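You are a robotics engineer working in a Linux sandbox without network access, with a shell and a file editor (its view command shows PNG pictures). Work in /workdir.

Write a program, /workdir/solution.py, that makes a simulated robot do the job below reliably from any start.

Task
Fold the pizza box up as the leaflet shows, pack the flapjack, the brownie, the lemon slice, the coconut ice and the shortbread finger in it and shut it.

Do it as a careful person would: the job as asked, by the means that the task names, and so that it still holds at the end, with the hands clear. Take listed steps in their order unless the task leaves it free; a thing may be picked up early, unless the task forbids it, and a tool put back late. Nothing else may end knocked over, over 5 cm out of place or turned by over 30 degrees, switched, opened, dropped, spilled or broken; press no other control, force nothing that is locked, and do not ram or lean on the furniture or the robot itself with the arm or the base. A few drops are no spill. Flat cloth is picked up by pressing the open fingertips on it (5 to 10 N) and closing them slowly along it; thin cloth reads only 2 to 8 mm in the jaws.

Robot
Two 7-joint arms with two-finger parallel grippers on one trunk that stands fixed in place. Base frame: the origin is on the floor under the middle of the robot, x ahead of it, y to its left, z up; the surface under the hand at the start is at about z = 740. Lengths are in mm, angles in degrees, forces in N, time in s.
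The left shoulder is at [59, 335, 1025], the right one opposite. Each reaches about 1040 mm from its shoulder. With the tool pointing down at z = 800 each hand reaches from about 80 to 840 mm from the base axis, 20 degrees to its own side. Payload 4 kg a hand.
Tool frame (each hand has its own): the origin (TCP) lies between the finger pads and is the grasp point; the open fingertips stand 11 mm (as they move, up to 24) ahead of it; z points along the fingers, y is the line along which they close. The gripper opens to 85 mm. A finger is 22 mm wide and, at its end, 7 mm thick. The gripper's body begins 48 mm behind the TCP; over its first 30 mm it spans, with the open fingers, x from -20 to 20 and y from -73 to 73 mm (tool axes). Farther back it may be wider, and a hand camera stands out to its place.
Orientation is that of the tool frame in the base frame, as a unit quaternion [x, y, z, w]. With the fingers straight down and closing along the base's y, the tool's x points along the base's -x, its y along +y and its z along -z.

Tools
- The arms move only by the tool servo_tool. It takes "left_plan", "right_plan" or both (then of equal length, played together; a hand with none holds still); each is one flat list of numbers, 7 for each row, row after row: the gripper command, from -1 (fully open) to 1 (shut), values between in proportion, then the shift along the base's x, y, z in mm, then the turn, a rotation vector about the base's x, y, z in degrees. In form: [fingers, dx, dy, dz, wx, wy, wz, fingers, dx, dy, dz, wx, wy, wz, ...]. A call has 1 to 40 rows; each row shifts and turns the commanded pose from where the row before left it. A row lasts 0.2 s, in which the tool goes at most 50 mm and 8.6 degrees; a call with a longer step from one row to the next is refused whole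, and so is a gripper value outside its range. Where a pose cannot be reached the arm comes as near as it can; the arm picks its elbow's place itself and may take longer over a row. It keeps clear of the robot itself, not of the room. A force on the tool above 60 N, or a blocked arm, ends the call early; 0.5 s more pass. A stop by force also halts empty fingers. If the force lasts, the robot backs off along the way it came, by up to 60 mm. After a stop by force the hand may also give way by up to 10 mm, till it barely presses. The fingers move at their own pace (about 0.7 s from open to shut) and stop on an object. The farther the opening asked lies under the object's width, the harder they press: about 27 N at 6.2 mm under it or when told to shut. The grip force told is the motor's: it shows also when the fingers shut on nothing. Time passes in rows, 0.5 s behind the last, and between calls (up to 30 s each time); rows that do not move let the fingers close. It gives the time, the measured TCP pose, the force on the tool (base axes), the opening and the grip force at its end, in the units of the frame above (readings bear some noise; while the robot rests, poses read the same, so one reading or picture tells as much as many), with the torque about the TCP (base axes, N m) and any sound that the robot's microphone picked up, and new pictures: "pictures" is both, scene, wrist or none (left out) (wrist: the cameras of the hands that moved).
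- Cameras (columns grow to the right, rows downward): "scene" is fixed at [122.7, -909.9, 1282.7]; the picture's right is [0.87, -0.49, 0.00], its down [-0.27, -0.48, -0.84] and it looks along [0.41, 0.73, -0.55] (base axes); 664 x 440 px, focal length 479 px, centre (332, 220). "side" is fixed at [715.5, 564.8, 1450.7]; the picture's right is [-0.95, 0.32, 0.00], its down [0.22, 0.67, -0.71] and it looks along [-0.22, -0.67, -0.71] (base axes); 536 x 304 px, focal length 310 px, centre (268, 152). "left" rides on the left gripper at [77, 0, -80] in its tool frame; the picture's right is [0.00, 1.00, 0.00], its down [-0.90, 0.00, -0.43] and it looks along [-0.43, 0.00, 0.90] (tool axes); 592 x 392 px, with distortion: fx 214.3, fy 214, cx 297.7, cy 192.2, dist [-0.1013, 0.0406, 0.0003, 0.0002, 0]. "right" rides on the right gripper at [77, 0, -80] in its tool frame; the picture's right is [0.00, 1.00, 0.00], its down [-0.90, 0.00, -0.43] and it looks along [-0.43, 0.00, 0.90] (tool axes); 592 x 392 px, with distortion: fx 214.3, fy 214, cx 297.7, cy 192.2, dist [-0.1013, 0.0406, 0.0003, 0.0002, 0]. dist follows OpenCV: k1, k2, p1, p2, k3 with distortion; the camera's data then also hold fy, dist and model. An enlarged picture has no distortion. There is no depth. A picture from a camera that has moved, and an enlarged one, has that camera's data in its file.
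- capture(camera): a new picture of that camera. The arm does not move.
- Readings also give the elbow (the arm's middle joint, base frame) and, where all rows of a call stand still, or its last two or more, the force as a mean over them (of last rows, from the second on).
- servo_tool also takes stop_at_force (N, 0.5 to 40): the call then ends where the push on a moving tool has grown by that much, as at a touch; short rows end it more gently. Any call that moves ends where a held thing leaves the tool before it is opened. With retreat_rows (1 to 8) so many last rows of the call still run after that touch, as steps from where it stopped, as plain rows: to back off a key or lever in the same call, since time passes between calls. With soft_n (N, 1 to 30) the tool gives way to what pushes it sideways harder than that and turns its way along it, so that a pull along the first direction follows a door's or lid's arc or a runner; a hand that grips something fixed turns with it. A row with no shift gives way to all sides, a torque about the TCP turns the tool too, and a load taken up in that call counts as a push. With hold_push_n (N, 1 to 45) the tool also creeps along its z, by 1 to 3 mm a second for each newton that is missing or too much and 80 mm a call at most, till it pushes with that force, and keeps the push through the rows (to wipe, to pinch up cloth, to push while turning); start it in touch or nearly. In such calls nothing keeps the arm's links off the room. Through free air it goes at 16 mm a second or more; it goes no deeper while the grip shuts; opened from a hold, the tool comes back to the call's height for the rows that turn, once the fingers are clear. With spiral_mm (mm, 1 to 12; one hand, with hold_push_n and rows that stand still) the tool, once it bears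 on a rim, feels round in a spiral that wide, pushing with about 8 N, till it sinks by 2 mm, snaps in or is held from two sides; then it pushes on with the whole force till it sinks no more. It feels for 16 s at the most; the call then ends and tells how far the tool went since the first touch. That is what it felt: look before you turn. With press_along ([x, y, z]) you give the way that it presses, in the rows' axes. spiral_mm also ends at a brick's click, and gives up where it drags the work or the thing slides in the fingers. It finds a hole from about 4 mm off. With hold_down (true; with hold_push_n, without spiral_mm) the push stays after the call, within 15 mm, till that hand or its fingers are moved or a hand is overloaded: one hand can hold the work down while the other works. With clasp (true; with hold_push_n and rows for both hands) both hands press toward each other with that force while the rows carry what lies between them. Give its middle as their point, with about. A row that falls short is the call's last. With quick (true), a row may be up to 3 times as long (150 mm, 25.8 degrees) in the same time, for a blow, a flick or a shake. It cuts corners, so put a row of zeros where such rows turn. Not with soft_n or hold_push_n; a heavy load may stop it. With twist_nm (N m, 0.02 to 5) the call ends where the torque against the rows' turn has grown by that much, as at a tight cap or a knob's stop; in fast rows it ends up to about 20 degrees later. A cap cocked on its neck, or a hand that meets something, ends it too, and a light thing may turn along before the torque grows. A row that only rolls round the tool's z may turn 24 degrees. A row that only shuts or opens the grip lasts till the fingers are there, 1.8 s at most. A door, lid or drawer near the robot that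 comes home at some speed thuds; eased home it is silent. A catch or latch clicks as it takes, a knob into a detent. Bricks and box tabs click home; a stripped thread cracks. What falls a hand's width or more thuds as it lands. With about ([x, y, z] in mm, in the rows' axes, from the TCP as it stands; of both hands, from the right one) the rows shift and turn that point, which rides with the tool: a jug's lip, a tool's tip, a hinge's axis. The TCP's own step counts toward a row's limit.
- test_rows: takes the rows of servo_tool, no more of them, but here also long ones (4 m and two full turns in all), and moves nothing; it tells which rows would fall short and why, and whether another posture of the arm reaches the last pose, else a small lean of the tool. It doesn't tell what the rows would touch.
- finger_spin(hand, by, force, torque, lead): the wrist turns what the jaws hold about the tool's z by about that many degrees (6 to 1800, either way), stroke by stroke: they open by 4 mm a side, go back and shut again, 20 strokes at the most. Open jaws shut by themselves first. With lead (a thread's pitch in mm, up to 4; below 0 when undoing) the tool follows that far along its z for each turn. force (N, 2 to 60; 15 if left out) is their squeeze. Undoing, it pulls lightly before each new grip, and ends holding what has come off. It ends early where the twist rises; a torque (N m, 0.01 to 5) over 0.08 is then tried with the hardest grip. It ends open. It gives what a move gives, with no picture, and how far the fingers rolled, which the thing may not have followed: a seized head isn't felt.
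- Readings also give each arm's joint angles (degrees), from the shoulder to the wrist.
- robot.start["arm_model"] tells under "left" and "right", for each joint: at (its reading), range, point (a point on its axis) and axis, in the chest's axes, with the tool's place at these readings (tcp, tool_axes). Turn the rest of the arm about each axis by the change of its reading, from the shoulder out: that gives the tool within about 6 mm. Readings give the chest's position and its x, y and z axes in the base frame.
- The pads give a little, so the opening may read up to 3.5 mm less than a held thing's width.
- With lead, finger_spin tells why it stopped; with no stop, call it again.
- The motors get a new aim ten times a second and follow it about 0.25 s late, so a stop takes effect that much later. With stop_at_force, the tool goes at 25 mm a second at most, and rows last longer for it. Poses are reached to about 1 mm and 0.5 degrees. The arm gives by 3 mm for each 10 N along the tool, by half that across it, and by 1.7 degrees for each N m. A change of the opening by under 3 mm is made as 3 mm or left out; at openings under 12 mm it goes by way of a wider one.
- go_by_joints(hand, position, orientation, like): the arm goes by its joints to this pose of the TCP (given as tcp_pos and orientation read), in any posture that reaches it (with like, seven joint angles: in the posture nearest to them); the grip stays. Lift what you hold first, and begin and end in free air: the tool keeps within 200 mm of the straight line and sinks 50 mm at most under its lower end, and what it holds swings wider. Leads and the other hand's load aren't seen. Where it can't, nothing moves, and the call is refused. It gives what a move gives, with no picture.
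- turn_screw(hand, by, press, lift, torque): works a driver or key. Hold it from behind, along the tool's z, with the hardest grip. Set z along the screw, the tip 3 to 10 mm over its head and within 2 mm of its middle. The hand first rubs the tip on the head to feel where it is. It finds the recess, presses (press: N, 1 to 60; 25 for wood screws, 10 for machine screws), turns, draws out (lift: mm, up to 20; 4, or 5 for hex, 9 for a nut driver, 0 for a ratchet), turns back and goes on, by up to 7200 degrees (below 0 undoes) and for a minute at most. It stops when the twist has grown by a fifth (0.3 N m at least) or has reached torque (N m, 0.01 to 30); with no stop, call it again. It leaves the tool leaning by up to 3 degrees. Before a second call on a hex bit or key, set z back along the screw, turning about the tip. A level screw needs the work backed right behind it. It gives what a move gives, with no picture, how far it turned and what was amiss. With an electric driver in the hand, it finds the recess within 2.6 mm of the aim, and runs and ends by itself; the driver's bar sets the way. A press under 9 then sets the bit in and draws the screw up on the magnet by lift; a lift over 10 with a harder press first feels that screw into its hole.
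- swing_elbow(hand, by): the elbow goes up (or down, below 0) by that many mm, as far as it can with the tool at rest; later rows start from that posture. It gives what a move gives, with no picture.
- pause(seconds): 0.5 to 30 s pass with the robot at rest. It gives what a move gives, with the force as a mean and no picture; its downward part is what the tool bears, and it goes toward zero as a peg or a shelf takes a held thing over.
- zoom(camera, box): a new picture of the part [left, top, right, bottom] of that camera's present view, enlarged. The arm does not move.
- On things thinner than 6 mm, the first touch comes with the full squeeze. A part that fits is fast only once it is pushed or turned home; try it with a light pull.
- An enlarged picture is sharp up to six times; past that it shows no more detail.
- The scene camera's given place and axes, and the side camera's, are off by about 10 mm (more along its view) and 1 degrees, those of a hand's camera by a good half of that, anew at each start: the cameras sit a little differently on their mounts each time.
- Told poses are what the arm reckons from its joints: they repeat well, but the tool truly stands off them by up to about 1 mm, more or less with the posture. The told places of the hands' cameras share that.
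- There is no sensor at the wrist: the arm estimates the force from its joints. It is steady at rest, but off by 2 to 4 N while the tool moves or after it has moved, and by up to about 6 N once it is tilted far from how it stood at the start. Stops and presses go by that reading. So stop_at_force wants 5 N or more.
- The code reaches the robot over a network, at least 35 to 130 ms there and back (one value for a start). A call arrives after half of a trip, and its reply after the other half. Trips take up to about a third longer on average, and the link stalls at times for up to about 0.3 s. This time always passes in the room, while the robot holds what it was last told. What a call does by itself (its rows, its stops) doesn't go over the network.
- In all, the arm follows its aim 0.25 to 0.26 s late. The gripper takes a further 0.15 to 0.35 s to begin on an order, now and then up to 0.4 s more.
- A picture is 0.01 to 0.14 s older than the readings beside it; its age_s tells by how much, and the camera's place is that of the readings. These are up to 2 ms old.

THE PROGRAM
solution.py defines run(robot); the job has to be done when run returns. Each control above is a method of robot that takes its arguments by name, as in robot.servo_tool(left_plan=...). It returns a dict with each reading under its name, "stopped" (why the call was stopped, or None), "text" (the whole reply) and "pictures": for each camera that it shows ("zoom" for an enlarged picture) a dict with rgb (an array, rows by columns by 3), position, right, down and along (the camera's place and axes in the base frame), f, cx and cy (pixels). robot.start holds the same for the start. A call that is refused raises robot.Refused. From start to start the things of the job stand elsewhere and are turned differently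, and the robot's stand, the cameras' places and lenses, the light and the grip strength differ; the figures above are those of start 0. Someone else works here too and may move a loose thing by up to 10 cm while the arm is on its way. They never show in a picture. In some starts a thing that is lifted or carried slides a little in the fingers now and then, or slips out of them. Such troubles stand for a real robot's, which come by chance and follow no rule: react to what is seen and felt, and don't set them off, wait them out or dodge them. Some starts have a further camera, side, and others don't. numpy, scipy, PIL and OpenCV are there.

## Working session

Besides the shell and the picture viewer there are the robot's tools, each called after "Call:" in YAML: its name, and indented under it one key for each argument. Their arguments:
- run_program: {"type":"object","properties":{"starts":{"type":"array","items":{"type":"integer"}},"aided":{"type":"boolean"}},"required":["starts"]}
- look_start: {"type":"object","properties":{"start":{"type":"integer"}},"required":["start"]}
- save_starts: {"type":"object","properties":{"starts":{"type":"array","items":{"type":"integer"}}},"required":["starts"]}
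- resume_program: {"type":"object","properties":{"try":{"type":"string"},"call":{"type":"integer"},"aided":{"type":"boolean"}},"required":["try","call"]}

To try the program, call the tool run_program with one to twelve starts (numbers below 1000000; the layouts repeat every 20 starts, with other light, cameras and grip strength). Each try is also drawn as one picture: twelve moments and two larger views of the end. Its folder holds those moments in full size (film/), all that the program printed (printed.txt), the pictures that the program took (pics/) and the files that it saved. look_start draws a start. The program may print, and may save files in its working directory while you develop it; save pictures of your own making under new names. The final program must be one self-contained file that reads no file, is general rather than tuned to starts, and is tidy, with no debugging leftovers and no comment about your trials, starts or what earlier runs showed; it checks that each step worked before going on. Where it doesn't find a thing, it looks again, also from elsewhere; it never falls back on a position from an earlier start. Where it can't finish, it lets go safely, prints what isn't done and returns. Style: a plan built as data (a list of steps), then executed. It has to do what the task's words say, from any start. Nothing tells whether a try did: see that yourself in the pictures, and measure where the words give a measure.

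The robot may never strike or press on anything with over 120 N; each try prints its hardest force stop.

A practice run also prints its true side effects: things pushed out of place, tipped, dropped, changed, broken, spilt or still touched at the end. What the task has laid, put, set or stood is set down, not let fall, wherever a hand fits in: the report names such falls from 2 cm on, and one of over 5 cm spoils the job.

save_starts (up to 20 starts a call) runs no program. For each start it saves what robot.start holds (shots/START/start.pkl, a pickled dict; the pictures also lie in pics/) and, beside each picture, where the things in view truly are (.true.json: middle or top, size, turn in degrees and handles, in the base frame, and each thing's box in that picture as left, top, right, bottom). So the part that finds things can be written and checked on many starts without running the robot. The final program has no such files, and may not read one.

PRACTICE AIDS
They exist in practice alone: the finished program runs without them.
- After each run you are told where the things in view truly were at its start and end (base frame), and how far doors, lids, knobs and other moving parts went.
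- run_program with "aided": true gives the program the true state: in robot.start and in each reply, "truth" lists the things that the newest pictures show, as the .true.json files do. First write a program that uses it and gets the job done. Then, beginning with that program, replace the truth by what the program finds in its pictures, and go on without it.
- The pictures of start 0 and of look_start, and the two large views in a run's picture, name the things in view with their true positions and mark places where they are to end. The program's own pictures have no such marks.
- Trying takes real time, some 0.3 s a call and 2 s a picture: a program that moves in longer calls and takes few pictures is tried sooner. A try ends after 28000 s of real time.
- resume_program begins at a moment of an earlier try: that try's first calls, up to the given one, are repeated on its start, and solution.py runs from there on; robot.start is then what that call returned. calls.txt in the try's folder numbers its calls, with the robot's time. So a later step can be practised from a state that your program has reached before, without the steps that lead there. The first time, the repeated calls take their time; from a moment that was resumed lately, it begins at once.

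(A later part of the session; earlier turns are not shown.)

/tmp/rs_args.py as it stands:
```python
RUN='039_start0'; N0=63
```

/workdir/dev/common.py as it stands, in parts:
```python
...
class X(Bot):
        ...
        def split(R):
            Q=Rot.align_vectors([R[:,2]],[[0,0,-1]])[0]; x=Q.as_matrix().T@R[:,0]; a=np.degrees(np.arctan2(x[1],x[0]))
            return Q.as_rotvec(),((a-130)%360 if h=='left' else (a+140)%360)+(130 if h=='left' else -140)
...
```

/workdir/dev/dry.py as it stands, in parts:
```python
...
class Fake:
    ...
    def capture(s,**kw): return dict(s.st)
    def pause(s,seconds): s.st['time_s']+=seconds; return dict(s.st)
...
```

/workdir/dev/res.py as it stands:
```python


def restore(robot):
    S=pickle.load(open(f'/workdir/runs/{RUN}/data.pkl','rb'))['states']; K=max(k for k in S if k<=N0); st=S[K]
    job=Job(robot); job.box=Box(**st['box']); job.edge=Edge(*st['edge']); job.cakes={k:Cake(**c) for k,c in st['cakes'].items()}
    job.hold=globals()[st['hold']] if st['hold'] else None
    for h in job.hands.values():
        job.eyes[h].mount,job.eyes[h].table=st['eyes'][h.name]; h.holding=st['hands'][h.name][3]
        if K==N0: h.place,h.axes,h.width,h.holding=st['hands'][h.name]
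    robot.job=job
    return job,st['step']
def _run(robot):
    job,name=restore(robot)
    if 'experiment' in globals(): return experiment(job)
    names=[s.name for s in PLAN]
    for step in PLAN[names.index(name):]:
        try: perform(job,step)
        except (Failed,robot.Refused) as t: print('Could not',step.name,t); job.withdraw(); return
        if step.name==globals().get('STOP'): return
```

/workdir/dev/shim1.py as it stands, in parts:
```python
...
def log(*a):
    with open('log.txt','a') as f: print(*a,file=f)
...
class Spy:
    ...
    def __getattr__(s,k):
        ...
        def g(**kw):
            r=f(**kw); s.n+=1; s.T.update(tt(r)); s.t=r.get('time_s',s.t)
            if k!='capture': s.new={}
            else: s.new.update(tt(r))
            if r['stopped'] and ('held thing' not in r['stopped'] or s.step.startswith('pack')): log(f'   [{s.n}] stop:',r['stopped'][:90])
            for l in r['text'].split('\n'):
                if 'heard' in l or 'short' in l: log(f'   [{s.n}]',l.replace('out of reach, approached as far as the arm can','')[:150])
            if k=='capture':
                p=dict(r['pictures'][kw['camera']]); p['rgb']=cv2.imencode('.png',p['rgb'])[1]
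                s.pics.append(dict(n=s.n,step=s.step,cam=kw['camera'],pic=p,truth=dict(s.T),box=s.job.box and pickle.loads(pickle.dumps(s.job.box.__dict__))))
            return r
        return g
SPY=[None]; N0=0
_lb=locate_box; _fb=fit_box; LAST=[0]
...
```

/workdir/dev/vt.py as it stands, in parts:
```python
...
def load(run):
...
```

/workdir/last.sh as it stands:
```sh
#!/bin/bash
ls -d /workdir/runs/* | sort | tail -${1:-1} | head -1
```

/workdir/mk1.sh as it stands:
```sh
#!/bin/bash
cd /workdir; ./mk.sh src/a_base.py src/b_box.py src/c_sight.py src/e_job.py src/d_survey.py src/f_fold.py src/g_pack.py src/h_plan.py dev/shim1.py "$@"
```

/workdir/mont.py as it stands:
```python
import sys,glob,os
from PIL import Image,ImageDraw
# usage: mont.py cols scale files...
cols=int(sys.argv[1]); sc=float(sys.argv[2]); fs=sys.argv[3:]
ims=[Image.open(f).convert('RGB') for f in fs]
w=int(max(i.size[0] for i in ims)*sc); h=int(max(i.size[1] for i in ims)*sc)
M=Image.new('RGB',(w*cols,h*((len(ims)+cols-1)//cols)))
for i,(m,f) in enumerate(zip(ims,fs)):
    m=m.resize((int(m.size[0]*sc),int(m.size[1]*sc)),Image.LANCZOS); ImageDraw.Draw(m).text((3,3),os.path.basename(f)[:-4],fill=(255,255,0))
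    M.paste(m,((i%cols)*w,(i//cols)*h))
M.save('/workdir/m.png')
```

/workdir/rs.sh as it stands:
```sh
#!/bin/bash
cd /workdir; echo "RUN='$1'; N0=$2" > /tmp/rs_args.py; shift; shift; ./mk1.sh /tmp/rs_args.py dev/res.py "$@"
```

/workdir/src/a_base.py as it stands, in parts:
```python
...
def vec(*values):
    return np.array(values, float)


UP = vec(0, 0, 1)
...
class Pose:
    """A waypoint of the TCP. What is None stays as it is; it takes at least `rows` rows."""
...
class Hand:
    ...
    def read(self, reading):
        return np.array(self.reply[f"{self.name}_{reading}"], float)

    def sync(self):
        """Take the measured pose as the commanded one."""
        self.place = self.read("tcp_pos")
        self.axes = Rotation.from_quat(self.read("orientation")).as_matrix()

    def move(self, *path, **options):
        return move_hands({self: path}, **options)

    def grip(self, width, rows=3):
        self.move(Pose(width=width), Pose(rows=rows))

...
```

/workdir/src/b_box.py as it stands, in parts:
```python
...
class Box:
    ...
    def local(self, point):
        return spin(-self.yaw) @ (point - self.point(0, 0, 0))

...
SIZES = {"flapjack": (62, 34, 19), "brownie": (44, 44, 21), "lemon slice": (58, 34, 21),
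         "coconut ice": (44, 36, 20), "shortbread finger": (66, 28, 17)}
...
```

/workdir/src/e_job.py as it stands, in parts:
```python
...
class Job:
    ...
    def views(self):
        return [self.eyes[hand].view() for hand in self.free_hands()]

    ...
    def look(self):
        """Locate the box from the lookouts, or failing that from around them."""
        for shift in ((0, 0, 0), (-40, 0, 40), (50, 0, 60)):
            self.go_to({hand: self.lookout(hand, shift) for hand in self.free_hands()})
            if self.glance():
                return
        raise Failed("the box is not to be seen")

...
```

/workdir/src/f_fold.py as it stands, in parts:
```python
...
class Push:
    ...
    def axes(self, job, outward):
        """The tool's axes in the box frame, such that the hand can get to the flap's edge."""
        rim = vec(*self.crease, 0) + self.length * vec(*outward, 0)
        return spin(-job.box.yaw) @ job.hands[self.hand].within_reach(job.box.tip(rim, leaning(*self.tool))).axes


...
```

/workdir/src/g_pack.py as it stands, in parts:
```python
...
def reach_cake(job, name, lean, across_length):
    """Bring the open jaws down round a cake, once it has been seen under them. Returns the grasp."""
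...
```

View /workdir/m.png

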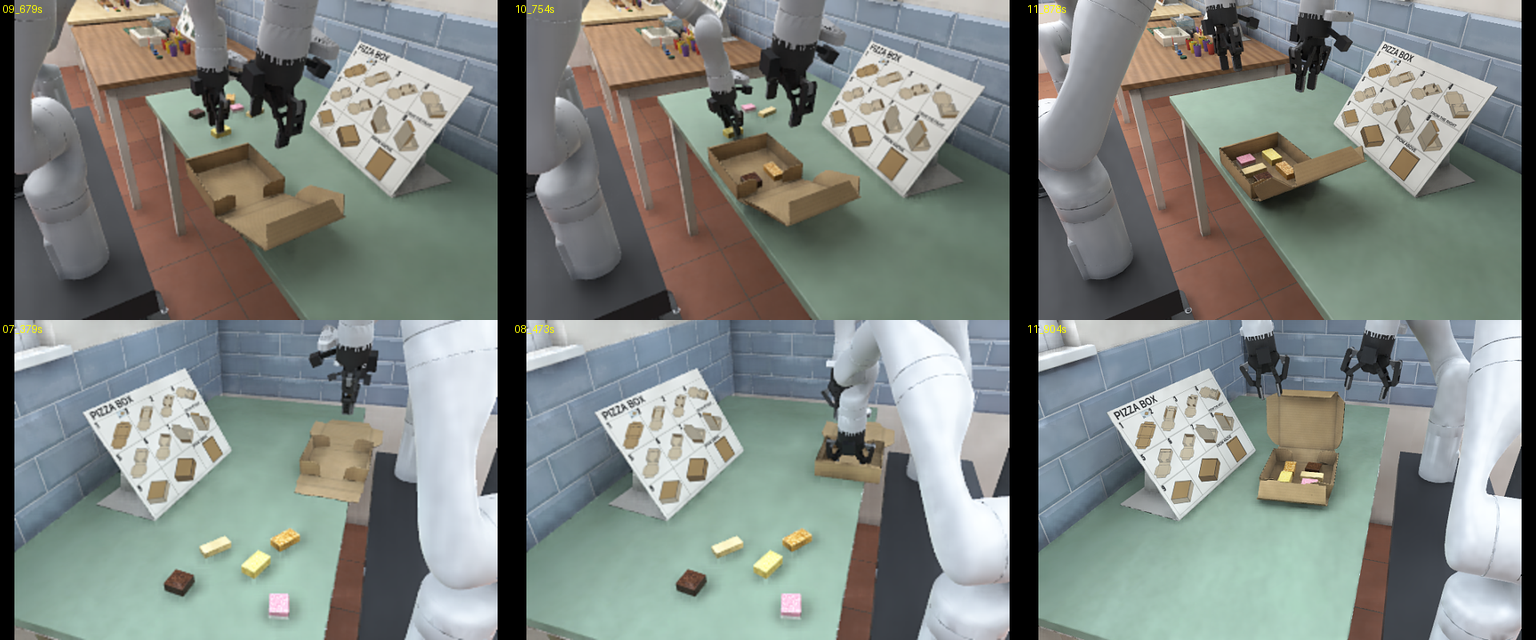

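```bash
cd /workdir; sed -n '336,362p' runs/043_start18/calls.txt | tr '\n' ';'; head -4 runs/043_start18/log.txt | cut -c1-200; sed -n 4,6p runs/043_start18/log.txt| cut -c1-200; python3 - <<'E'
import json,glob,collections
S=collections.defaultdict(set)
for f in glob.glob('shots/*/pics/*.true.json')+glob.glob('shots/*/*.true.json'):
    J=json.load(open(f)); L=J if isinstance(J,list) else J.get('things',J)
    for t in L:
        if 'pizza' not in t['name']: S[t['name']].add(tuple(t.get('size',[])))
for k,v in S.items(): print(k,len(v),list(v)[:4])
E
grep -n "def close\|def pack\|def grip" -A0 dev/p6.py; sed -n '/def close2/,/^def close3/p' dev/p6.py | head -60
```

```text
336 652.9 s capture;337 657.5 s servo_tool;338 657.6 s capture;339 659.2 s servo_tool;340 661.0 s servo_tool;341 662.8 s servo_tool;342 665.1 s servo_tool;343 667.5 s servo_tool;344 669.3 s servo_tool;345 670.3 s servo_tool;346 674.9 s servo_tool;347 675.0 s capture;348 678.4 s servo_tool;349 678.5 s capture;350 681.9 s servo_tool;351 681.9 s capture;352 692.0 s servo_tool;353 692.0 s capture;354 693.7 s servo_tool;355 695.7 s servo_tool;356 697.9 s servo_tool;357 700.0 s servo_tool;358 701.9 s servo_tool;359 705.1 s servo_tool;360 705.1 s capture;361 705.3 s capture;362 706.3 s servo_tool;find the blank @0
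measure the cameras and the table's edge @4
   mounts [ 0.5 -0.1 -0.1 -3.9  0.6 -6.5] [ 0.3 -0.8 -0.3 -2.1 -2.8  6.8] edge 218 -0.0108 box 402,-224/177.8 q=1002/0.99 [-0.8  1.4  0.1]
find the cakes @12
find the cakes @12
   [18] cakes br 509,255 m1.0 e1 fl 340,69 m1.4 e2 co 305,258 m1.5 e5 le 379,164 m1.3 e1 sh 484,135 m1.4 e1
bring the blank to the edge @18
flapjack 1 [(62.0, 34.0, 19.0)]
brownie 1 [(44.0, 44.0, 21.0)]
lemon slice 1 [(58.0, 34.0, 21.0)]
coconut ice 1 [(44.0, 36.0, 20.0)]
shortbread finger 1 [(66.0, 28.0, 17.0)]
box leaflet 1 [(420.0, 193.0, 265.0)]
5:def pack(b):
--
32:def close2(b):
--
46:def close3(b):
def close2(b):
    b.frame()
    RL=b.T(0,-0.6,90)
    b.go(left=b.over('left',b.tip((0,-99,70),RL),120)+[b.tip((0,-99,70),RL),b.tip((0,-97,56),RL,0,2)],tag='tohold')
    b.go(left=[(None,None,0,5)],hold_push_n=12,hold_down=True,press_along=[0,0,-1],tag='hold')
    b.frame()
    R=b.T(0,0.7,180)
    A=b.arc((-60,96.5,1.5),(0,1,0),R,[8]+span(14,90,6),L=232,bite=25,floor=True)+b.arc((-60,96.5,50.5),(0,1,0),R,span(96,116,6),L=182,bite=35)
    pre=shift(A[0],b.B@V(0,45,0))
    b.go(right=b.over('right',pre,200)+[pre],tag='pre')
    b.go(right=A,tag='raise')
    b.go(right=[vblock(b,-1,116,68,104,12)],tag='morph'); b.r.pause(seconds=4); b.n+=1; see(b)
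    log('MARK',b.n)
    close3(b)
def close3(b):
```

```bash
cd /workdir
cat > /tmp/ex.py <<'E'
def experiment(job):
    h=job.left
    g,w=reach_cake(job,'flapjack',20,False)
    log('grasp',g,w,job.cakes['flapjack'],SPY[0].T['flapjack'])
    for give in (-1.5,1.5,3,4.5):
        h.move(Pose(width=w+6,rows=4)); 
        h.move(Pose(width=w-give,rows=4)); a=(h.read('width'),h.read('grasp_force'))
        h.reply=job.robot.pause(seconds=1)
        log(give,a,h.read('width'),h.read('grasp_force'),h.read('ft_force'))
        if h.read('grasp_force')>4: break
    h.grip(w+10); h.move(Pose(h.place+80*UP)); job.views()
    log(SPY[0].T['flapjack'])
E
./rs.sh 043_start0 361 /tmp/ex.py
```

```text
(no output)
```

Call:
resume_program:
  try: "043_start0"
  call: 361
  aided: true

```text
start 0: the program ran to its end; ended at 724 s after 19 calls; force stops 0; side effects: none; picture: runs/044_start0/film.png
truly, at the start (base frame, mm): pizza box middle [543.0, -259.0, 741.0], turned 143.0 degrees; flapjack middle [649.0, 249.0, 749.0], turned 63.0 degrees; pizza box inside top [542.0, -260.0, 743.0], turned 143.0 degrees; brownie middle [488.0, 184.0, 750.0], turned 104.0 degrees; lemon slice middle [507.0, 18.0, 750.0], turned -170.0 degrees; coconut ice middle [630.0, 157.0, 750.0], turned -179.0 degrees; shortbread finger middle [676.0, 99.0, 748.0], turned 16.0 degrees; pizza box right side middle [450.0, -190.0, 741.0], turned to 0.0 degrees (shut 90.0, open 0.0); pizza box back wall middle [471.0, -356.0, 741.0], turned to -0.0 degrees (shut 90.0, open 0.0); pizza box right back ear middle [379.0, -287.0, 741.0], turned to 0.0 degrees (shut 90.0, open 0.0); pizza box front wall middle [615.0, -162.0, 741.0], turned to -0.0 degrees (shut 90.0, open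 0.0); pizza box right front ear middle [523.0, -92.0, 741.0], turned to -0.0 degrees (shut 90.0, open 0.0); pizza box left side middle [636.0, -328.0, 741.0], turned to -0.0 degrees (shut 90.0, open 0.0); pizza box wall top middle [632.0, -140.0, 741.0], turned to -0.0 degrees (shut 90.0, open 0.0); pizza box left back ear middle [564.0, -424.0, 741.0], turned to 0.0 degrees (shut 90.0, open 0.0); pizza box inner wall middle [648.0, -118.0, 741.0], turned to 0.0 degrees (shut 90.0, open 0.0)
truly, at the end (base frame, mm): pizza box middle [472.0, -200.0, 741.0], turned -180.0 degrees; flapjack middle [648.0, 248.0, 749.0], turned 65.0 degrees; pizza box inside top [472.0, -202.0, 743.0], turned -180.0 degrees; brownie middle [488.0, 184.0, 750.0], turned 104.0 degrees; lemon slice middle [507.0, 18.0, 750.0], turned -170.0 degrees; coconut ice middle [630.0, 157.0, 750.0], turned -179.0 degrees; shortbread finger middle [676.0, 99.0, 748.0], turned 16.0 degrees; pizza box lid flap middle [474.0, -497.0, 849.0], turned to 102.6 degrees (shut 90.0, open 0.0); pizza box right lid wing middle [375.0, -422.0, 812.0], turned to 51.5 degrees (shut 90.0, open 0.0); pizza box lid middle [473.0, -425.0, 798.0], turned to -1.4 degrees (shut 90.0, open 0.0); pizza box left lid wing middle [571.0, -421.0, 813.0], turned to 56.6 degrees (shut 90.0, open 0.0); pizza box right back ear middle [407.0, -290.0, 766.0], turned to 97.2 degrees (shut 90.0, open 0.0); pizza box back wall middle [473.0, -319.0, 752.0], turned to 24.6 degrees (shut 90.0, open 0.0); pizza box left back ear middle [538.0, -290.0, 766.0], turned to 95.5 degrees (shut 90.0, open 0.0); pizza box right side middle [380.0, -201.0, 766.0], turned to 88.8 degrees (shut 90.0, open 0.0); pizza box left side middle [564.0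, -200.0, 766.0], turned to 89.0 degrees (shut 90.0, open 0.0)
truly, parts that move: pizza box right side turns from 90 (shut) to 0 (open) degrees: 0 at the start, 0 to 143.4 on the way, 88.8 at the end; pizza box back wall turns from 90 (shut) to 0 (open) degrees: -0 at the start, -0.9 to 24.6 on the way, 24.6 at the end; pizza box right back ear turns from 90 (shut) to 0 (open) degrees: 0 at the start, -20.4 to 166 on the way, 97.2 at the end; pizza box front wall turns from 90 (shut) to 0 (open) degrees: -0 at the start, -0 to 92.6 on the way, 89.5 at the end; pizza box right front ear turns from 90 (shut) to 0 (open) degrees: -0 at the start, -20.4 to 146.4 on the way, 89.6 at the end; pizza box left side turns from 90 (shut) to 0 (open) degrees: -0 at the start, -0 to 146.1 on the way, 89 at the end; pizza box wall top turns from 90 (shut) to 0 (open) degrees: -0 at the start, -0 to 97.3 on the way, 80.8 at the end; pizza box left back ear turns from 90 (shut) to 0 (open) degrees: 0 at the start, -27.7 to 162.8 on the way, 95.5 at the end
```

```bash
cd /workdir; cat runs/044_start0/log.txt | cut -c1-400
```

```text
   [363] flap misfit 0.70 d=[-0.5 -2.   1.5] err=[-0.5  0.2]
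grasp 244.5 34 Cake(name='flapjack', size=(62, 34, 19), x=np.float64(648.526490325111), y=np.float64(249.25), z=np.float64(740.0), yaw=np.float64(64.5)) {'name': 'flapjack', 'centre': [649.0, 249.0, 749.0], 'size': [62.0, 34.0, 19.0], 'yaw': 63.0, 'tilt': 0, 'foot_top_z': [740.0, 759.0]}
-1.5 (array(35.2), array(0.2)) 35.2 0.2 [-1.7  0.9  0.7]
1.5 (array(32.8), array(0.9)) 32.8 1.1 [-1.7  0.8  1.2]
3 (array(31.6), array(1.5)) 31.6 2.3 [-1.5  1.   1.1]
4.5 (array(30.8), array(2.6)) 30.8 2.6 [-1.5  0.8  1.4]
{'name': 'flapjack', 'centre': [648.0, 248.0, 749.0], 'size': [62.0, 34.0, 19.0], 'yaw': 65.0, 'tilt': 0, 'foot_top_z': [740.0, 759.0]}
end 380 723.3 real 31
```

```bash
cd /workdir; python3 - <<'E'
s=open('dev/shim1.py').read()
s=s.replace("""            for l in r['text'].split('\\n'):""","""            if k=='servo_tool' and s.step.startswith('pack') and 'left_plan' in kw and VERBOSE[0]: log(f"   [{s.n}] cmd {(1-kw['left_plan'][-7])*42.5:.1f} w {r['left_width']} f {r['left_grasp_force']} z {r['left_tcp_pos'][2]} F {r['left_ft_force']}")
            for l in r['text'].split('\\n'):""")
s=s.replace("SPY=[None]; N0=0","SPY=[None]; N0=0; VERBOSE=[0]")
open('dev/shim1.py','w').write(s)
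E
cat > /tmp/ex.py <<'E'
VERBOSE[0]=1
STOP='pack the flapjack'
GENTLE=3.0
E
./rs.sh 043_start0 361 /tmp/ex.py
```

```text
(no output)
```

Call:
resume_program:
  try: "043_start0"
  call: 361
  aided: true

```text
start 0: the program ran to its end; ended at 721 s after 17 calls; force stops 0; side effects: none; picture: runs/045_start0/film.png
truly, at the start (base frame, mm): pizza box middle [543.0, -259.0, 741.0], turned 143.0 degrees; flapjack middle [649.0, 249.0, 749.0], turned 63.0 degrees; pizza box inside top [542.0, -260.0, 743.0], turned 143.0 degrees; brownie middle [488.0, 184.0, 750.0], turned 104.0 degrees; lemon slice middle [507.0, 18.0, 750.0], turned -170.0 degrees; coconut ice middle [630.0, 157.0, 750.0], turned -179.0 degrees; shortbread finger middle [676.0, 99.0, 748.0], turned 16.0 degrees; pizza box right side middle [450.0, -190.0, 741.0], turned to 0.0 degrees (shut 90.0, open 0.0); pizza box back wall middle [471.0, -356.0, 741.0], turned to -0.0 degrees (shut 90.0, open 0.0); pizza box right back ear middle [379.0, -287.0, 741.0], turned to 0.0 degrees (shut 90.0, open 0.0); pizza box front wall middle [615.0, -162.0, 741.0], turned to -0.0 degrees (shut 90.0, open 0.0); pizza box right front ear middle [523.0, -92.0, 741.0], turned to -0.0 degrees (shut 90.0, open 0.0); pizza box left side middle [636.0, -328.0, 741.0], turned to -0.0 degrees (shut 90.0, open 0.0); pizza box wall top middle [632.0, -140.0, 741.0], turned to -0.0 degrees (shut 90.0, open 0.0); pizza box left back ear middle [564.0, -424.0, 741.0], turned to 0.0 degrees (shut 90.0, open 0.0); pizza box inner wall middle [648.0, -118.0, 741.0], turned to 0.0 degrees (shut 90.0, open 0.0)
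truly, at the end (base frame, mm): pizza box middle [472.0, -200.0, 741.0], turned -180.0 degrees; flapjack middle [508.0, -242.0, 752.0], turned 90.0 degrees; pizza box inside top [472.0, -202.0, 743.0], turned -180.0 degrees; brownie middle [488.0, 184.0, 750.0], turned 104.0 degrees; lemon slice middle [507.0, 18.0, 750.0], turned -170.0 degrees; coconut ice middle [630.0, 157.0, 750.0], turned -179.0 degrees; shortbread finger middle [676.0, 99.0, 748.0], turned 16.0 degrees; pizza box left back ear middle [538.0, -290.0, 766.0], turned to 95.5 degrees (shut 90.0, open 0.0); pizza box left side middle [564.0, -200.0, 766.0], turned to 89.0 degrees (shut 90.0, open 0.0); pizza box back wall middle [473.0, -319.0, 752.0], turned to 24.6 degrees (shut 90.0, open 0.0); pizza box right back ear middle [407.0, -290.0, 766.0], turned to 97.2 degrees (shut 90.0, open 0.0); pizza box wall top middle [472.0, -107.0, 790.0], turned to 80.8 degrees (shut 90.0, open 0.0); pizza box inner wall middle [472.0, -110.0, 767.0], turned to 98.2 degrees (shut 90.0, open 0.0); pizza box left front ear middle [535.0, -106.0, 766.0], turned to 89.6 degrees (shut 90.0, open 0.0); pizza box right side middle [380.0, -201.0, 766.0], turned to 88.8 degrees (shut 90.0, open 0.0); pizza box front wall middle [472.0, -103.0, 766.0], turned to 89.5 degrees (shut 90.0, open 0.0)
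truly, parts that move: pizza box right side turns from 90 (shut) to 0 (open) degrees: 0 at the start, 0 to 88.8 on the way, 88.8 at the end; pizza box back wall turns from 90 (shut) to 0 (open) degrees: -0 at the start, -0 to 24.6 on the way, 24.6 at the end; pizza box right back ear turns from 90 (shut) to 0 (open) degrees: 0 at the start, 0 to 97.2 on the way, 97.2 at the end; pizza box front wall turns from 90 (shut) to 0 (open) degrees: -0 at the start, -0 to 89.5 on the way, 89.5 at the end; pizza box right front ear turns from 90 (shut) to 0 (open) degrees: -0 at the start, -0 to -0 on the way, -0 at the end; pizza box left side turns from 90 (shut) to 0 (open) degrees: -0 at the start, -0 to 89 on the way, 89 at the end; pizza box wall top turns from 90 (shut) to 0 (open) degrees: -0 at the start, -0 to 80.8 on the way, 80.8 at the end; pizza box left back ear turns from 90 (shut) to 0 (open) degrees: 0 at the start, 0 to 95.5 on the way, 95.5 at the end
```

```bash
cd /workdir; cat $(./last.sh)/log.txt | cut -c1-200
```

```text
pack the flapjack @361
   [362] cmd 48.0 w 48.4 f 0.1 z 842.4 F [-0.8, 1.3, 0.6]
   [363] flap misfit 0.71 d=[-0.8 -2.2  1.2] err=[-0.7  0. ]
   [364] cmd 48.0 w 48.4 f 0.1 z 767.3 F [-1.7, 0.9, 0.8]
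   [365] cmd 35.5 w 35.2 f 0.0 z 767.2 F [-1.8, 1.0, 0.6]
   [366] cmd 31.0 w 31.2 f 1.9 z 767.5 F [-1.7, 0.9, 1.0]
   [367] stop: stopped in row 5 (left hand): the held thing left the tool; the commanded pose is now the 
   [367] cmd 29.5 w 30.4 f 2.0 z 767.6 F [-1.7, 1.6, 0.8]
   [368] cmd 29.5 w 30.0 f 1.1 z 767.5 F [-1.3, 1.4, 0.7]
   [369] cmd 28.0 w 29.2 f 2.5 z 767.8 F [-1.4, 1.4, 1.7]
   [370] cmd 28.0 w 29.2 f 2.2 z 830.1 F [-1.6, 1.2, -0.5]
   [373] cmd 28.0 w 29.2 f 2.4 z 830.3 F [-1.6, 1.2, -0.5]
   [374] cmd 28.0 w 29.2 f 2.1 z 786.6 F [0.0, 1.5, -0.3]
   [375] cmd 28.0 w 29.2 f 2.2 z 770.8 F [-0.3, 0.7, -0.1]
   [376] cmd 42.0 w 42.0 f 0.0 z 770.8 F [-0.5, 0.7, 0.3]
   [377] cmd 42.0 w 42.0 f 0.0 z 844.3 F [-0.7, -0.2, 0.8]
   [378] flap misfit 1.51 d=[0.  1.  1.2] err=[0.2 1.1]
end 378 720.5 real 34
```

```bash
cd /workdir; cat > /tmp/ex.py <<'E'
def experiment(job):
    job.look()
    for k,v in SPY[0].T.items():
        if k in SIZES: log(k,job.box.local(vec(*v['centre'])),v['yaw'],v['tilt'])
E
./rs.sh 043_start0 440 /tmp/ex.py
```

```text
(no output)
```

Call:
resume_program:
  try: "043_start0"
  call: 440
  aided: true

```text
start 0: the program ran to its end; ended at 817 s after 3 calls; force stops 0; side effects: wj flapjack broken; picture: runs/046_start0/film.png
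truly, at the start (base frame, mm): pizza box middle [543.0, -259.0, 741.0], turned 143.0 degrees; flapjack middle [649.0, 249.0, 749.0], turned 63.0 degrees; pizza box inside top [542.0, -260.0, 743.0], turned 143.0 degrees; brownie middle [488.0, 184.0, 750.0], turned 104.0 degrees; lemon slice middle [507.0, 18.0, 750.0], turned -170.0 degrees; coconut ice middle [630.0, 157.0, 750.0], turned -179.0 degrees; shortbread finger middle [676.0, 99.0, 748.0], turned 16.0 degrees; pizza box right side middle [450.0, -190.0, 741.0], turned to 0.0 degrees (shut 90.0, open 0.0); pizza box back wall middle [471.0, -356.0, 741.0], turned to -0.0 degrees (shut 90.0, open 0.0); pizza box right back ear middle [379.0, -287.0, 741.0], turned to 0.0 degrees (shut 90.0, open 0.0); pizza box front wall middle [615.0, -162.0, 741.0], turned to -0.0 degrees (shut 90.0, open 0.0); pizza box right front ear middle [523.0, -92.0, 741.0], turned to -0.0 degrees (shut 90.0, open 0.0); pizza box left side middle [636.0, -328.0, 741.0], turned to -0.0 degrees (shut 90.0, open 0.0); pizza box wall top middle [632.0, -140.0, 741.0], turned to -0.0 degrees (shut 90.0, open 0.0); pizza box left back ear middle [564.0, -424.0, 741.0], turned to 0.0 degrees (shut 90.0, open 0.0); pizza box inner wall middle [648.0, -118.0, 741.0], turned to 0.0 degrees (shut 90.0, open 0.0)
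truly, at the end (base frame, mm): pizza box middle [472.0, -200.0, 741.0], turned -180.0 degrees; flapjack middle [509.0, -242.0, 752.0], turned 90.0 degrees; pizza box inside top [472.0, -202.0, 743.0], turned -180.0 degrees; brownie middle [437.0, -255.0, 753.0], turned 90.0 degrees; lemon slice middle [508.0, -167.0, 753.0], turned 91.0 degrees; coconut ice middle [436.0, -148.0, 753.0], turned -180.0 degrees; shortbread finger middle [436.0, -199.0, 751.0], turned 1.0 degrees; pizza box lid flap middle [474.0, -497.0, 849.0], turned to 102.6 degrees (shut 90.0, open 0.0); pizza box right lid wing middle [375.0, -422.0, 812.0], turned to 51.5 degrees (shut 90.0, open 0.0); pizza box lid middle [473.0, -425.0, 798.0], turned to -1.4 degrees (shut 90.0, open 0.0); pizza box wall top middle [472.0, -107.0, 790.0], turned to 80.8 degrees (shut 90.0, open 0.0); pizza box left lid wing middle [571.0, -421.0, 813.0], turned to 56.6 degrees (shut 90.0, open 0.0); pizza box front wall middle [472.0, -103.0, 766.0], turned to 89.5 degrees (shut 90.0, open 0.0); pizza box inner wall middle [472.0, -110.0, 767.0], turned to 98.2 degrees (shut 90.0, open 0.0); pizza box right back ear middle [407.0, -290.0, 766.0], turned to 97.2 degrees (shut 90.0, open 0.0); pizza box back wall middle [473.0, -319.0, 752.0], turned to 24.6 degrees (shut 90.0, open 0.0)
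truly, parts that move: pizza box right side turns from 90 (shut) to 0 (open) degrees: 0 at the start, 0 to 88.8 on the way, 88.8 at the end; pizza box back wall turns from 90 (shut) to 0 (open) degrees: -0 at the start, -0 to 24.6 on the way, 24.6 at the end; pizza box right back ear turns from 90 (shut) to 0 (open) degrees: 0 at the start, 0 to 97.2 on the way, 97.2 at the end; pizza box front wall turns from 90 (shut) to 0 (open) degrees: -0 at the start, -0 to 89.5 on the way, 89.5 at the end; pizza box right front ear turns from 90 (shut) to 0 (open) degrees: -0 at the start, -0 to -0 on the way, -0 at the end; pizza box left side turns from 90 (shut) to 0 (open) degrees: -0 at the start, -0 to 89 on the way, 89 at the end; pizza box wall top turns from 90 (shut) to 0 (open) degrees: -0 at the start, -0 to 80.8 on the way, 80.8 at the end; pizza box left back ear turns from 90 (shut) to 0 (open) degrees: 0 at the start, 0 to 95.5 on the way, 95.5 at the end
```

```bash
cd /workdir; cat $(./last.sh)/log.txt | cut -c1-200
```

```text
flapjack [-36.7  42.2  12. ] 90.0 0
brownie [35.4 54.8 13. ] 90.0 0
lemon slice [-36.2 -32.8  13. ] 91.0 0
coconut ice [ 35.7 -52.3  13. ] -180.0 0
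shortbread finger [36.1 -1.3 11. ] 1.0 0
end 443 816.3 real 3
```

```bash
cd /workdir; cat > /tmp/ex.py <<'E'
def experiment(job):
    h=job.left; h.reply=job.robot.pause(seconds=0.5); log(h.read('width'),h.read('grasp_force'),h.read('tcp_pos'))
E
./rs.sh 043_start0 371 /tmp/ex.py
```

```text
(no output)
```

Call:
resume_program:
  try: "043_start0"
  call: 370

```text
start 0: the program ran to its end; ended at 713 s after 1 calls; force stops 0; side effects: wj flapjack broken; wj flapjack is still touched; picture: runs/047_start0/film.png
truly, at the start (base frame, mm): pizza box middle [543.0, -259.0, 741.0], turned 143.0 degrees; flapjack middle [649.0, 249.0, 749.0], turned 63.0 degrees; pizza box inside top [542.0, -260.0, 743.0], turned 143.0 degrees; brownie middle [488.0, 184.0, 750.0], turned 104.0 degrees; lemon slice middle [507.0, 18.0, 750.0], turned -170.0 degrees; coconut ice middle [630.0, 157.0, 750.0], turned -179.0 degrees; shortbread finger middle [676.0, 99.0, 748.0], turned 16.0 degrees; pizza box right side middle [450.0, -190.0, 741.0], turned to 0.0 degrees (shut 90.0, open 0.0); pizza box back wall middle [471.0, -356.0, 741.0], turned to -0.0 degrees (shut 90.0, open 0.0); pizza box right back ear middle [379.0, -287.0, 741.0], turned to 0.0 degrees (shut 90.0, open 0.0); pizza box front wall middle [615.0, -162.0, 741.0], turned to -0.0 degrees (shut 90.0, open 0.0); pizza box right front ear middle [523.0, -92.0, 741.0], turned to -0.0 degrees (shut 90.0, open 0.0); pizza box left side middle [636.0, -328.0, 741.0], turned to -0.0 degrees (shut 90.0, open 0.0); pizza box wall top middle [632.0, -140.0, 741.0], turned to -0.0 degrees (shut 90.0, open 0.0); pizza box left back ear middle [564.0, -424.0, 741.0], turned to 0.0 degrees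 (shut 90.0, open 0.0); pizza box inner wall middle [648.0, -118.0, 741.0], turned to 0.0 degrees (shut 90.0, open 0.0)
truly, at the end (base frame, mm): pizza box middle [472.0, -200.0, 741.0], turned -180.0 degrees; flapjack middle [648.0, 248.0, 750.0], turned 64.0 degrees; pizza box inside top [472.0, -202.0, 743.0], turned -180.0 degrees; brownie middle [488.0, 184.0, 750.0], turned 104.0 degrees; lemon slice middle [507.0, 18.0, 750.0], turned -170.0 degrees; coconut ice middle [630.0, 157.0, 750.0], turned -179.0 degrees; shortbread finger middle [676.0, 99.0, 748.0], turned 16.0 degrees; pizza box lid flap middle [474.0, -497.0, 849.0], turned to 102.6 degrees (shut 90.0, open 0.0); pizza box right lid wing middle [375.0, -422.0, 812.0], turned to 51.5 degrees (shut 90.0, open 0.0); pizza box lid middle [473.0, -425.0, 798.0], turned to -1.4 degrees (shut 90.0, open 0.0); pizza box left lid wing middle [571.0, -421.0, 813.0], turned to 56.6 degrees (shut 90.0, open 0.0); pizza box right back ear middle [407.0, -290.0, 766.0], turned to 97.2 degrees (shut 90.0, open 0.0); pizza box back wall middle [473.0, -319.0, 752.0], turned to 24.6 degrees (shut 90.0, open 0.0); pizza box left back ear middle [538.0, -290.0, 766.0], turned to 95.5 degrees (shut 90.0, open 0.0); pizza box right side middle [380.0, -201.0, 766.0], turned to 88.8 degrees (shut 90.0, open 0.0); pizza box left side middle [564.0, -200.0, 766.0], turned to 89.0 degrees (shut 90.0, open 0.0)
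truly, parts that move: pizza box right side turns from 90 (shut) to 0 (open) degrees: 0 at the start, 0 to 88.8 on the way, 88.8 at the end; pizza box back wall turns from 90 (shut) to 0 (open) degrees: -0 at the start, -0 to 24.6 on the way, 24.6 at the end; pizza box right back ear turns from 90 (shut) to 0 (open) degrees: 0 at the start, 0 to 97.2 on the way, 97.2 at the end; pizza box front wall turns from 90 (shut) to 0 (open) degrees: -0 at the start, -0 to 89.5 on the way, 89.5 at the end; pizza box right front ear turns from 90 (shut) to 0 (open) degrees: -0 at the start, -0 to -0 on the way, -0 at the end; pizza box left side turns from 90 (shut) to 0 (open) degrees: -0 at the start, -0 to 89 on the way, 89 at the end; pizza box wall top turns from 90 (shut) to 0 (open) degrees: -0 at the start, -0 to 80.8 on the way, 80.8 at the end; pizza box left back ear turns from 90 (shut) to 0 (open) degrees: 0 at the start, 0 to 95.5 on the way, 95.5 at the end
```

```bash
cd /workdir; cat $(./last.sh)/log.txt | cut -c1-200
```

```text
28.0 2.9 [650.3 253.2 768. ]
end 372 712.5 real 2
```

```bash
cd /workdir
cat > /tmp/ex.py <<'E'
def experiment(job):
    r=job.robot.pause(seconds=0.5)
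    for h in job.hands.values():
        h.reply=r; h.sync(); log(h.name,h.read('joint angles'),h.read('elbow'),h.place,h.place-309*h.axes[:,2],h.axes[:,0])
    for c in ('scene','side'):
        job.robot.r.capture(camera=c)
    pickle.dump(job.robot.start.get('arm_model'),open('arm.pkl','wb'))
E
./rs.sh 043_start0 452 /tmp/ex.py; python3 - <<'E'
import pickle
S=pickle.load(open('/workdir/shots/0/start.pkl','rb')); 
import pprint; pprint.pprint(S['arm_model']['right'],width=200,compact=True)
E
```

```text
{'at': [-27.88, 30.64, -65.49, 82.69, 27.8, 84.17, 142.76],
 'axis': [[0.0, 0.0, 1.0], [0.4677, 0.8839, 0.0], [-0.4505, 0.2384, -0.8604], [-0.4979, 0.7328, 0.4637], [-0.7924, -0.6018, 0.1002], [-0.6049, 0.7963, -0.0004], [-0.0014, -0.0005, 1.0]],
 'point': [[60.0, -330.0, -128.4], [57.5, -334.8, 0.0], [149.3, -390.5, 181.0], [240.9, -436.0, 365.0], [402.9, -305.9, 347.0], [486.7, -242.0, 336.4], [486.8, -241.8, 169.0]],
 'range': [[-175.0, 175.0], [-126.0, 126.0], [-175.0, 175.0], [2.0, 145.0], [-175.0, 175.0], [-117.0, 117.0], [-175.0, 175.0]],
 'slides': [False, False, False, False, False, False, False],
 'tcp': [487.0, -241.7, 26.9],
 'tool_axes': [[-1.0, 0.0004, -0.0014], [0.0004, 1.0, 0.0005], [0.0014, 0.0005, -1.0]]}
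```

Call:
resume_program:
  try: "043_start0"
  call: 452

```text
start 0: the program ran to its end; ended at 841 s after 3 calls; force stops 0; side effects: wj flapjack broken; wj box lid is still touched; picture: runs/048_start0/film.png
truly, at the start (base frame, mm): pizza box middle [543.0, -259.0, 741.0], turned 143.0 degrees; flapjack middle [649.0, 249.0, 749.0], turned 63.0 degrees; pizza box inside top [542.0, -260.0, 743.0], turned 143.0 degrees; brownie middle [488.0, 184.0, 750.0], turned 104.0 degrees; lemon slice middle [507.0, 18.0, 750.0], turned -170.0 degrees; coconut ice middle [630.0, 157.0, 750.0], turned -179.0 degrees; shortbread finger middle [676.0, 99.0, 748.0], turned 16.0 degrees; pizza box right side middle [450.0, -190.0, 741.0], turned to 0.0 degrees (shut 90.0, open 0.0); pizza box back wall middle [471.0, -356.0, 741.0], turned to -0.0 degrees (shut 90.0, open 0.0); pizza box right back ear middle [379.0, -287.0, 741.0], turned to 0.0 degrees (shut 90.0, open 0.0); pizza box front wall middle [615.0, -162.0, 741.0], turned to -0.0 degrees (shut 90.0, open 0.0); pizza box right front ear middle [523.0, -92.0, 741.0], turned to -0.0 degrees (shut 90.0, open 0.0); pizza box left side middle [636.0, -328.0, 741.0], turned to -0.0 degrees (shut 90.0, open 0.0); pizza box wall top middle [632.0, -140.0, 741.0], turned to -0.0 degrees (shut 90.0, open 0.0); pizza box left back ear middle [564.0, -424.0, 741.0], turned to 0.0 degrees (shut 90.0, open 0.0); pizza box inner wall middle [648.0, -118.0, 741.0], turned to 0.0 degrees (shut 90.0, open 0.0)
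truly, at the end (base frame, mm): pizza box middle [472.0, -200.0, 741.0], turned -180.0 degrees; flapjack middle [509.0, -242.0, 752.0], turned 90.0 degrees; pizza box inside top [472.0, -202.0, 743.0], turned -180.0 degrees; brownie middle [437.0, -255.0, 753.0], turned 91.0 degrees; lemon slice middle [508.0, -167.0, 753.0], turned 91.0 degrees; coconut ice middle [436.0, -148.0, 753.0], turned -179.0 degrees; shortbread finger middle [436.0, -199.0, 751.0], turned 1.0 degrees; pizza box left lid wing middle [570.0, -240.0, 868.0], turned to 56.6 degrees (shut 90.0, open 0.0); pizza box lid flap middle [472.0, -201.0, 942.0], turned to 102.6 degrees (shut 90.0, open 0.0); pizza box lid middle [473.0, -256.0, 872.0], turned to 25.2 degrees (shut 90.0, open 0.0); pizza box right lid wing middle [374.0, -242.0, 868.0], turned to 51.5 degrees (shut 90.0, open 0.0); pizza box left side middle [564.0, -199.0, 766.0], turned to 89.0 degrees (shut 90.0, open 0.0); pizza box left back ear middle [538.0, -290.0, 766.0], turned to 95.6 degrees (shut 90.0, open 0.0); pizza box back wall middle [473.0, -296.0, 766.0], turned to 90.7 degrees (shut 90.0, open 0.0); pizza box wall top middle [472.0, -107.0, 790.0], turned to 80.9 degrees (shut 90.0, open 0.0); pizza box right side middle [380.0, -201.0, 766.0], turned to 88.8 degrees (shut 90.0, open 0.0)
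truly, parts that move: pizza box right side turns from 90 (shut) to 0 (open) degrees: 0 at the start, 0 to 88.8 on the way, 88.8 at the end; pizza box back wall turns from 90 (shut) to 0 (open) degrees: -0 at the start, -0 to 90.7 on the way, 90.7 at the end; pizza box right back ear turns from 90 (shut) to 0 (open) degrees: 0 at the start, 0 to 97.2 on the way, 97.2 at the end; pizza box front wall turns from 90 (shut) to 0 (open) degrees: -0 at the start, -0 to 90.3 on the way, 89.5 at the end; pizza box right front ear turns from 90 (shut) to 0 (open) degrees: -0 at the start, -0 to -0 on the way, -0 at the end; pizza box left side turns from 90 (shut) to 0 (open) degrees: -0 at the start, -0 to 89 on the way, 89 at the end; pizza box wall top turns from 90 (shut) to 0 (open) degrees: -0 at the start, -0 to 80.9 on the way, 80.9 at the end; pizza box left back ear turns from 90 (shut) to 0 (open) degrees: 0 at the start, 0 to 95.6 on the way, 95.6 at the end
```

```bash
cd /workdir; cat $(./last.sh)/log.txt | cut -c1-200; ls $(./last.sh)/pics; python3 mont.py 2 1.2 $(./last.sh)/pics/*scene.png $(./last.sh)/pics/*side.png
```

```text
left [69.6 43.2 -0.2 57.8  7.5 73.3 36.4] [ 165.1   62.  1331.9] [ 312.4 -246.2  966.4] [ 265.6 -230.  1271.4] [-0.3 -1.   0. ]
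right [ 12.8  38.9   4.   72.6  -1.1  77.  -80. ] [ 319.  -276.9 1352.1] [ 563.7 -240.4  931.1] [ 607.2 -226.  1236.7] [ 0.3 -0.9 -0. ]
end 453 840.9 real 3
511_scene.json
511_scene.png
512_side.json
512_side.png
```

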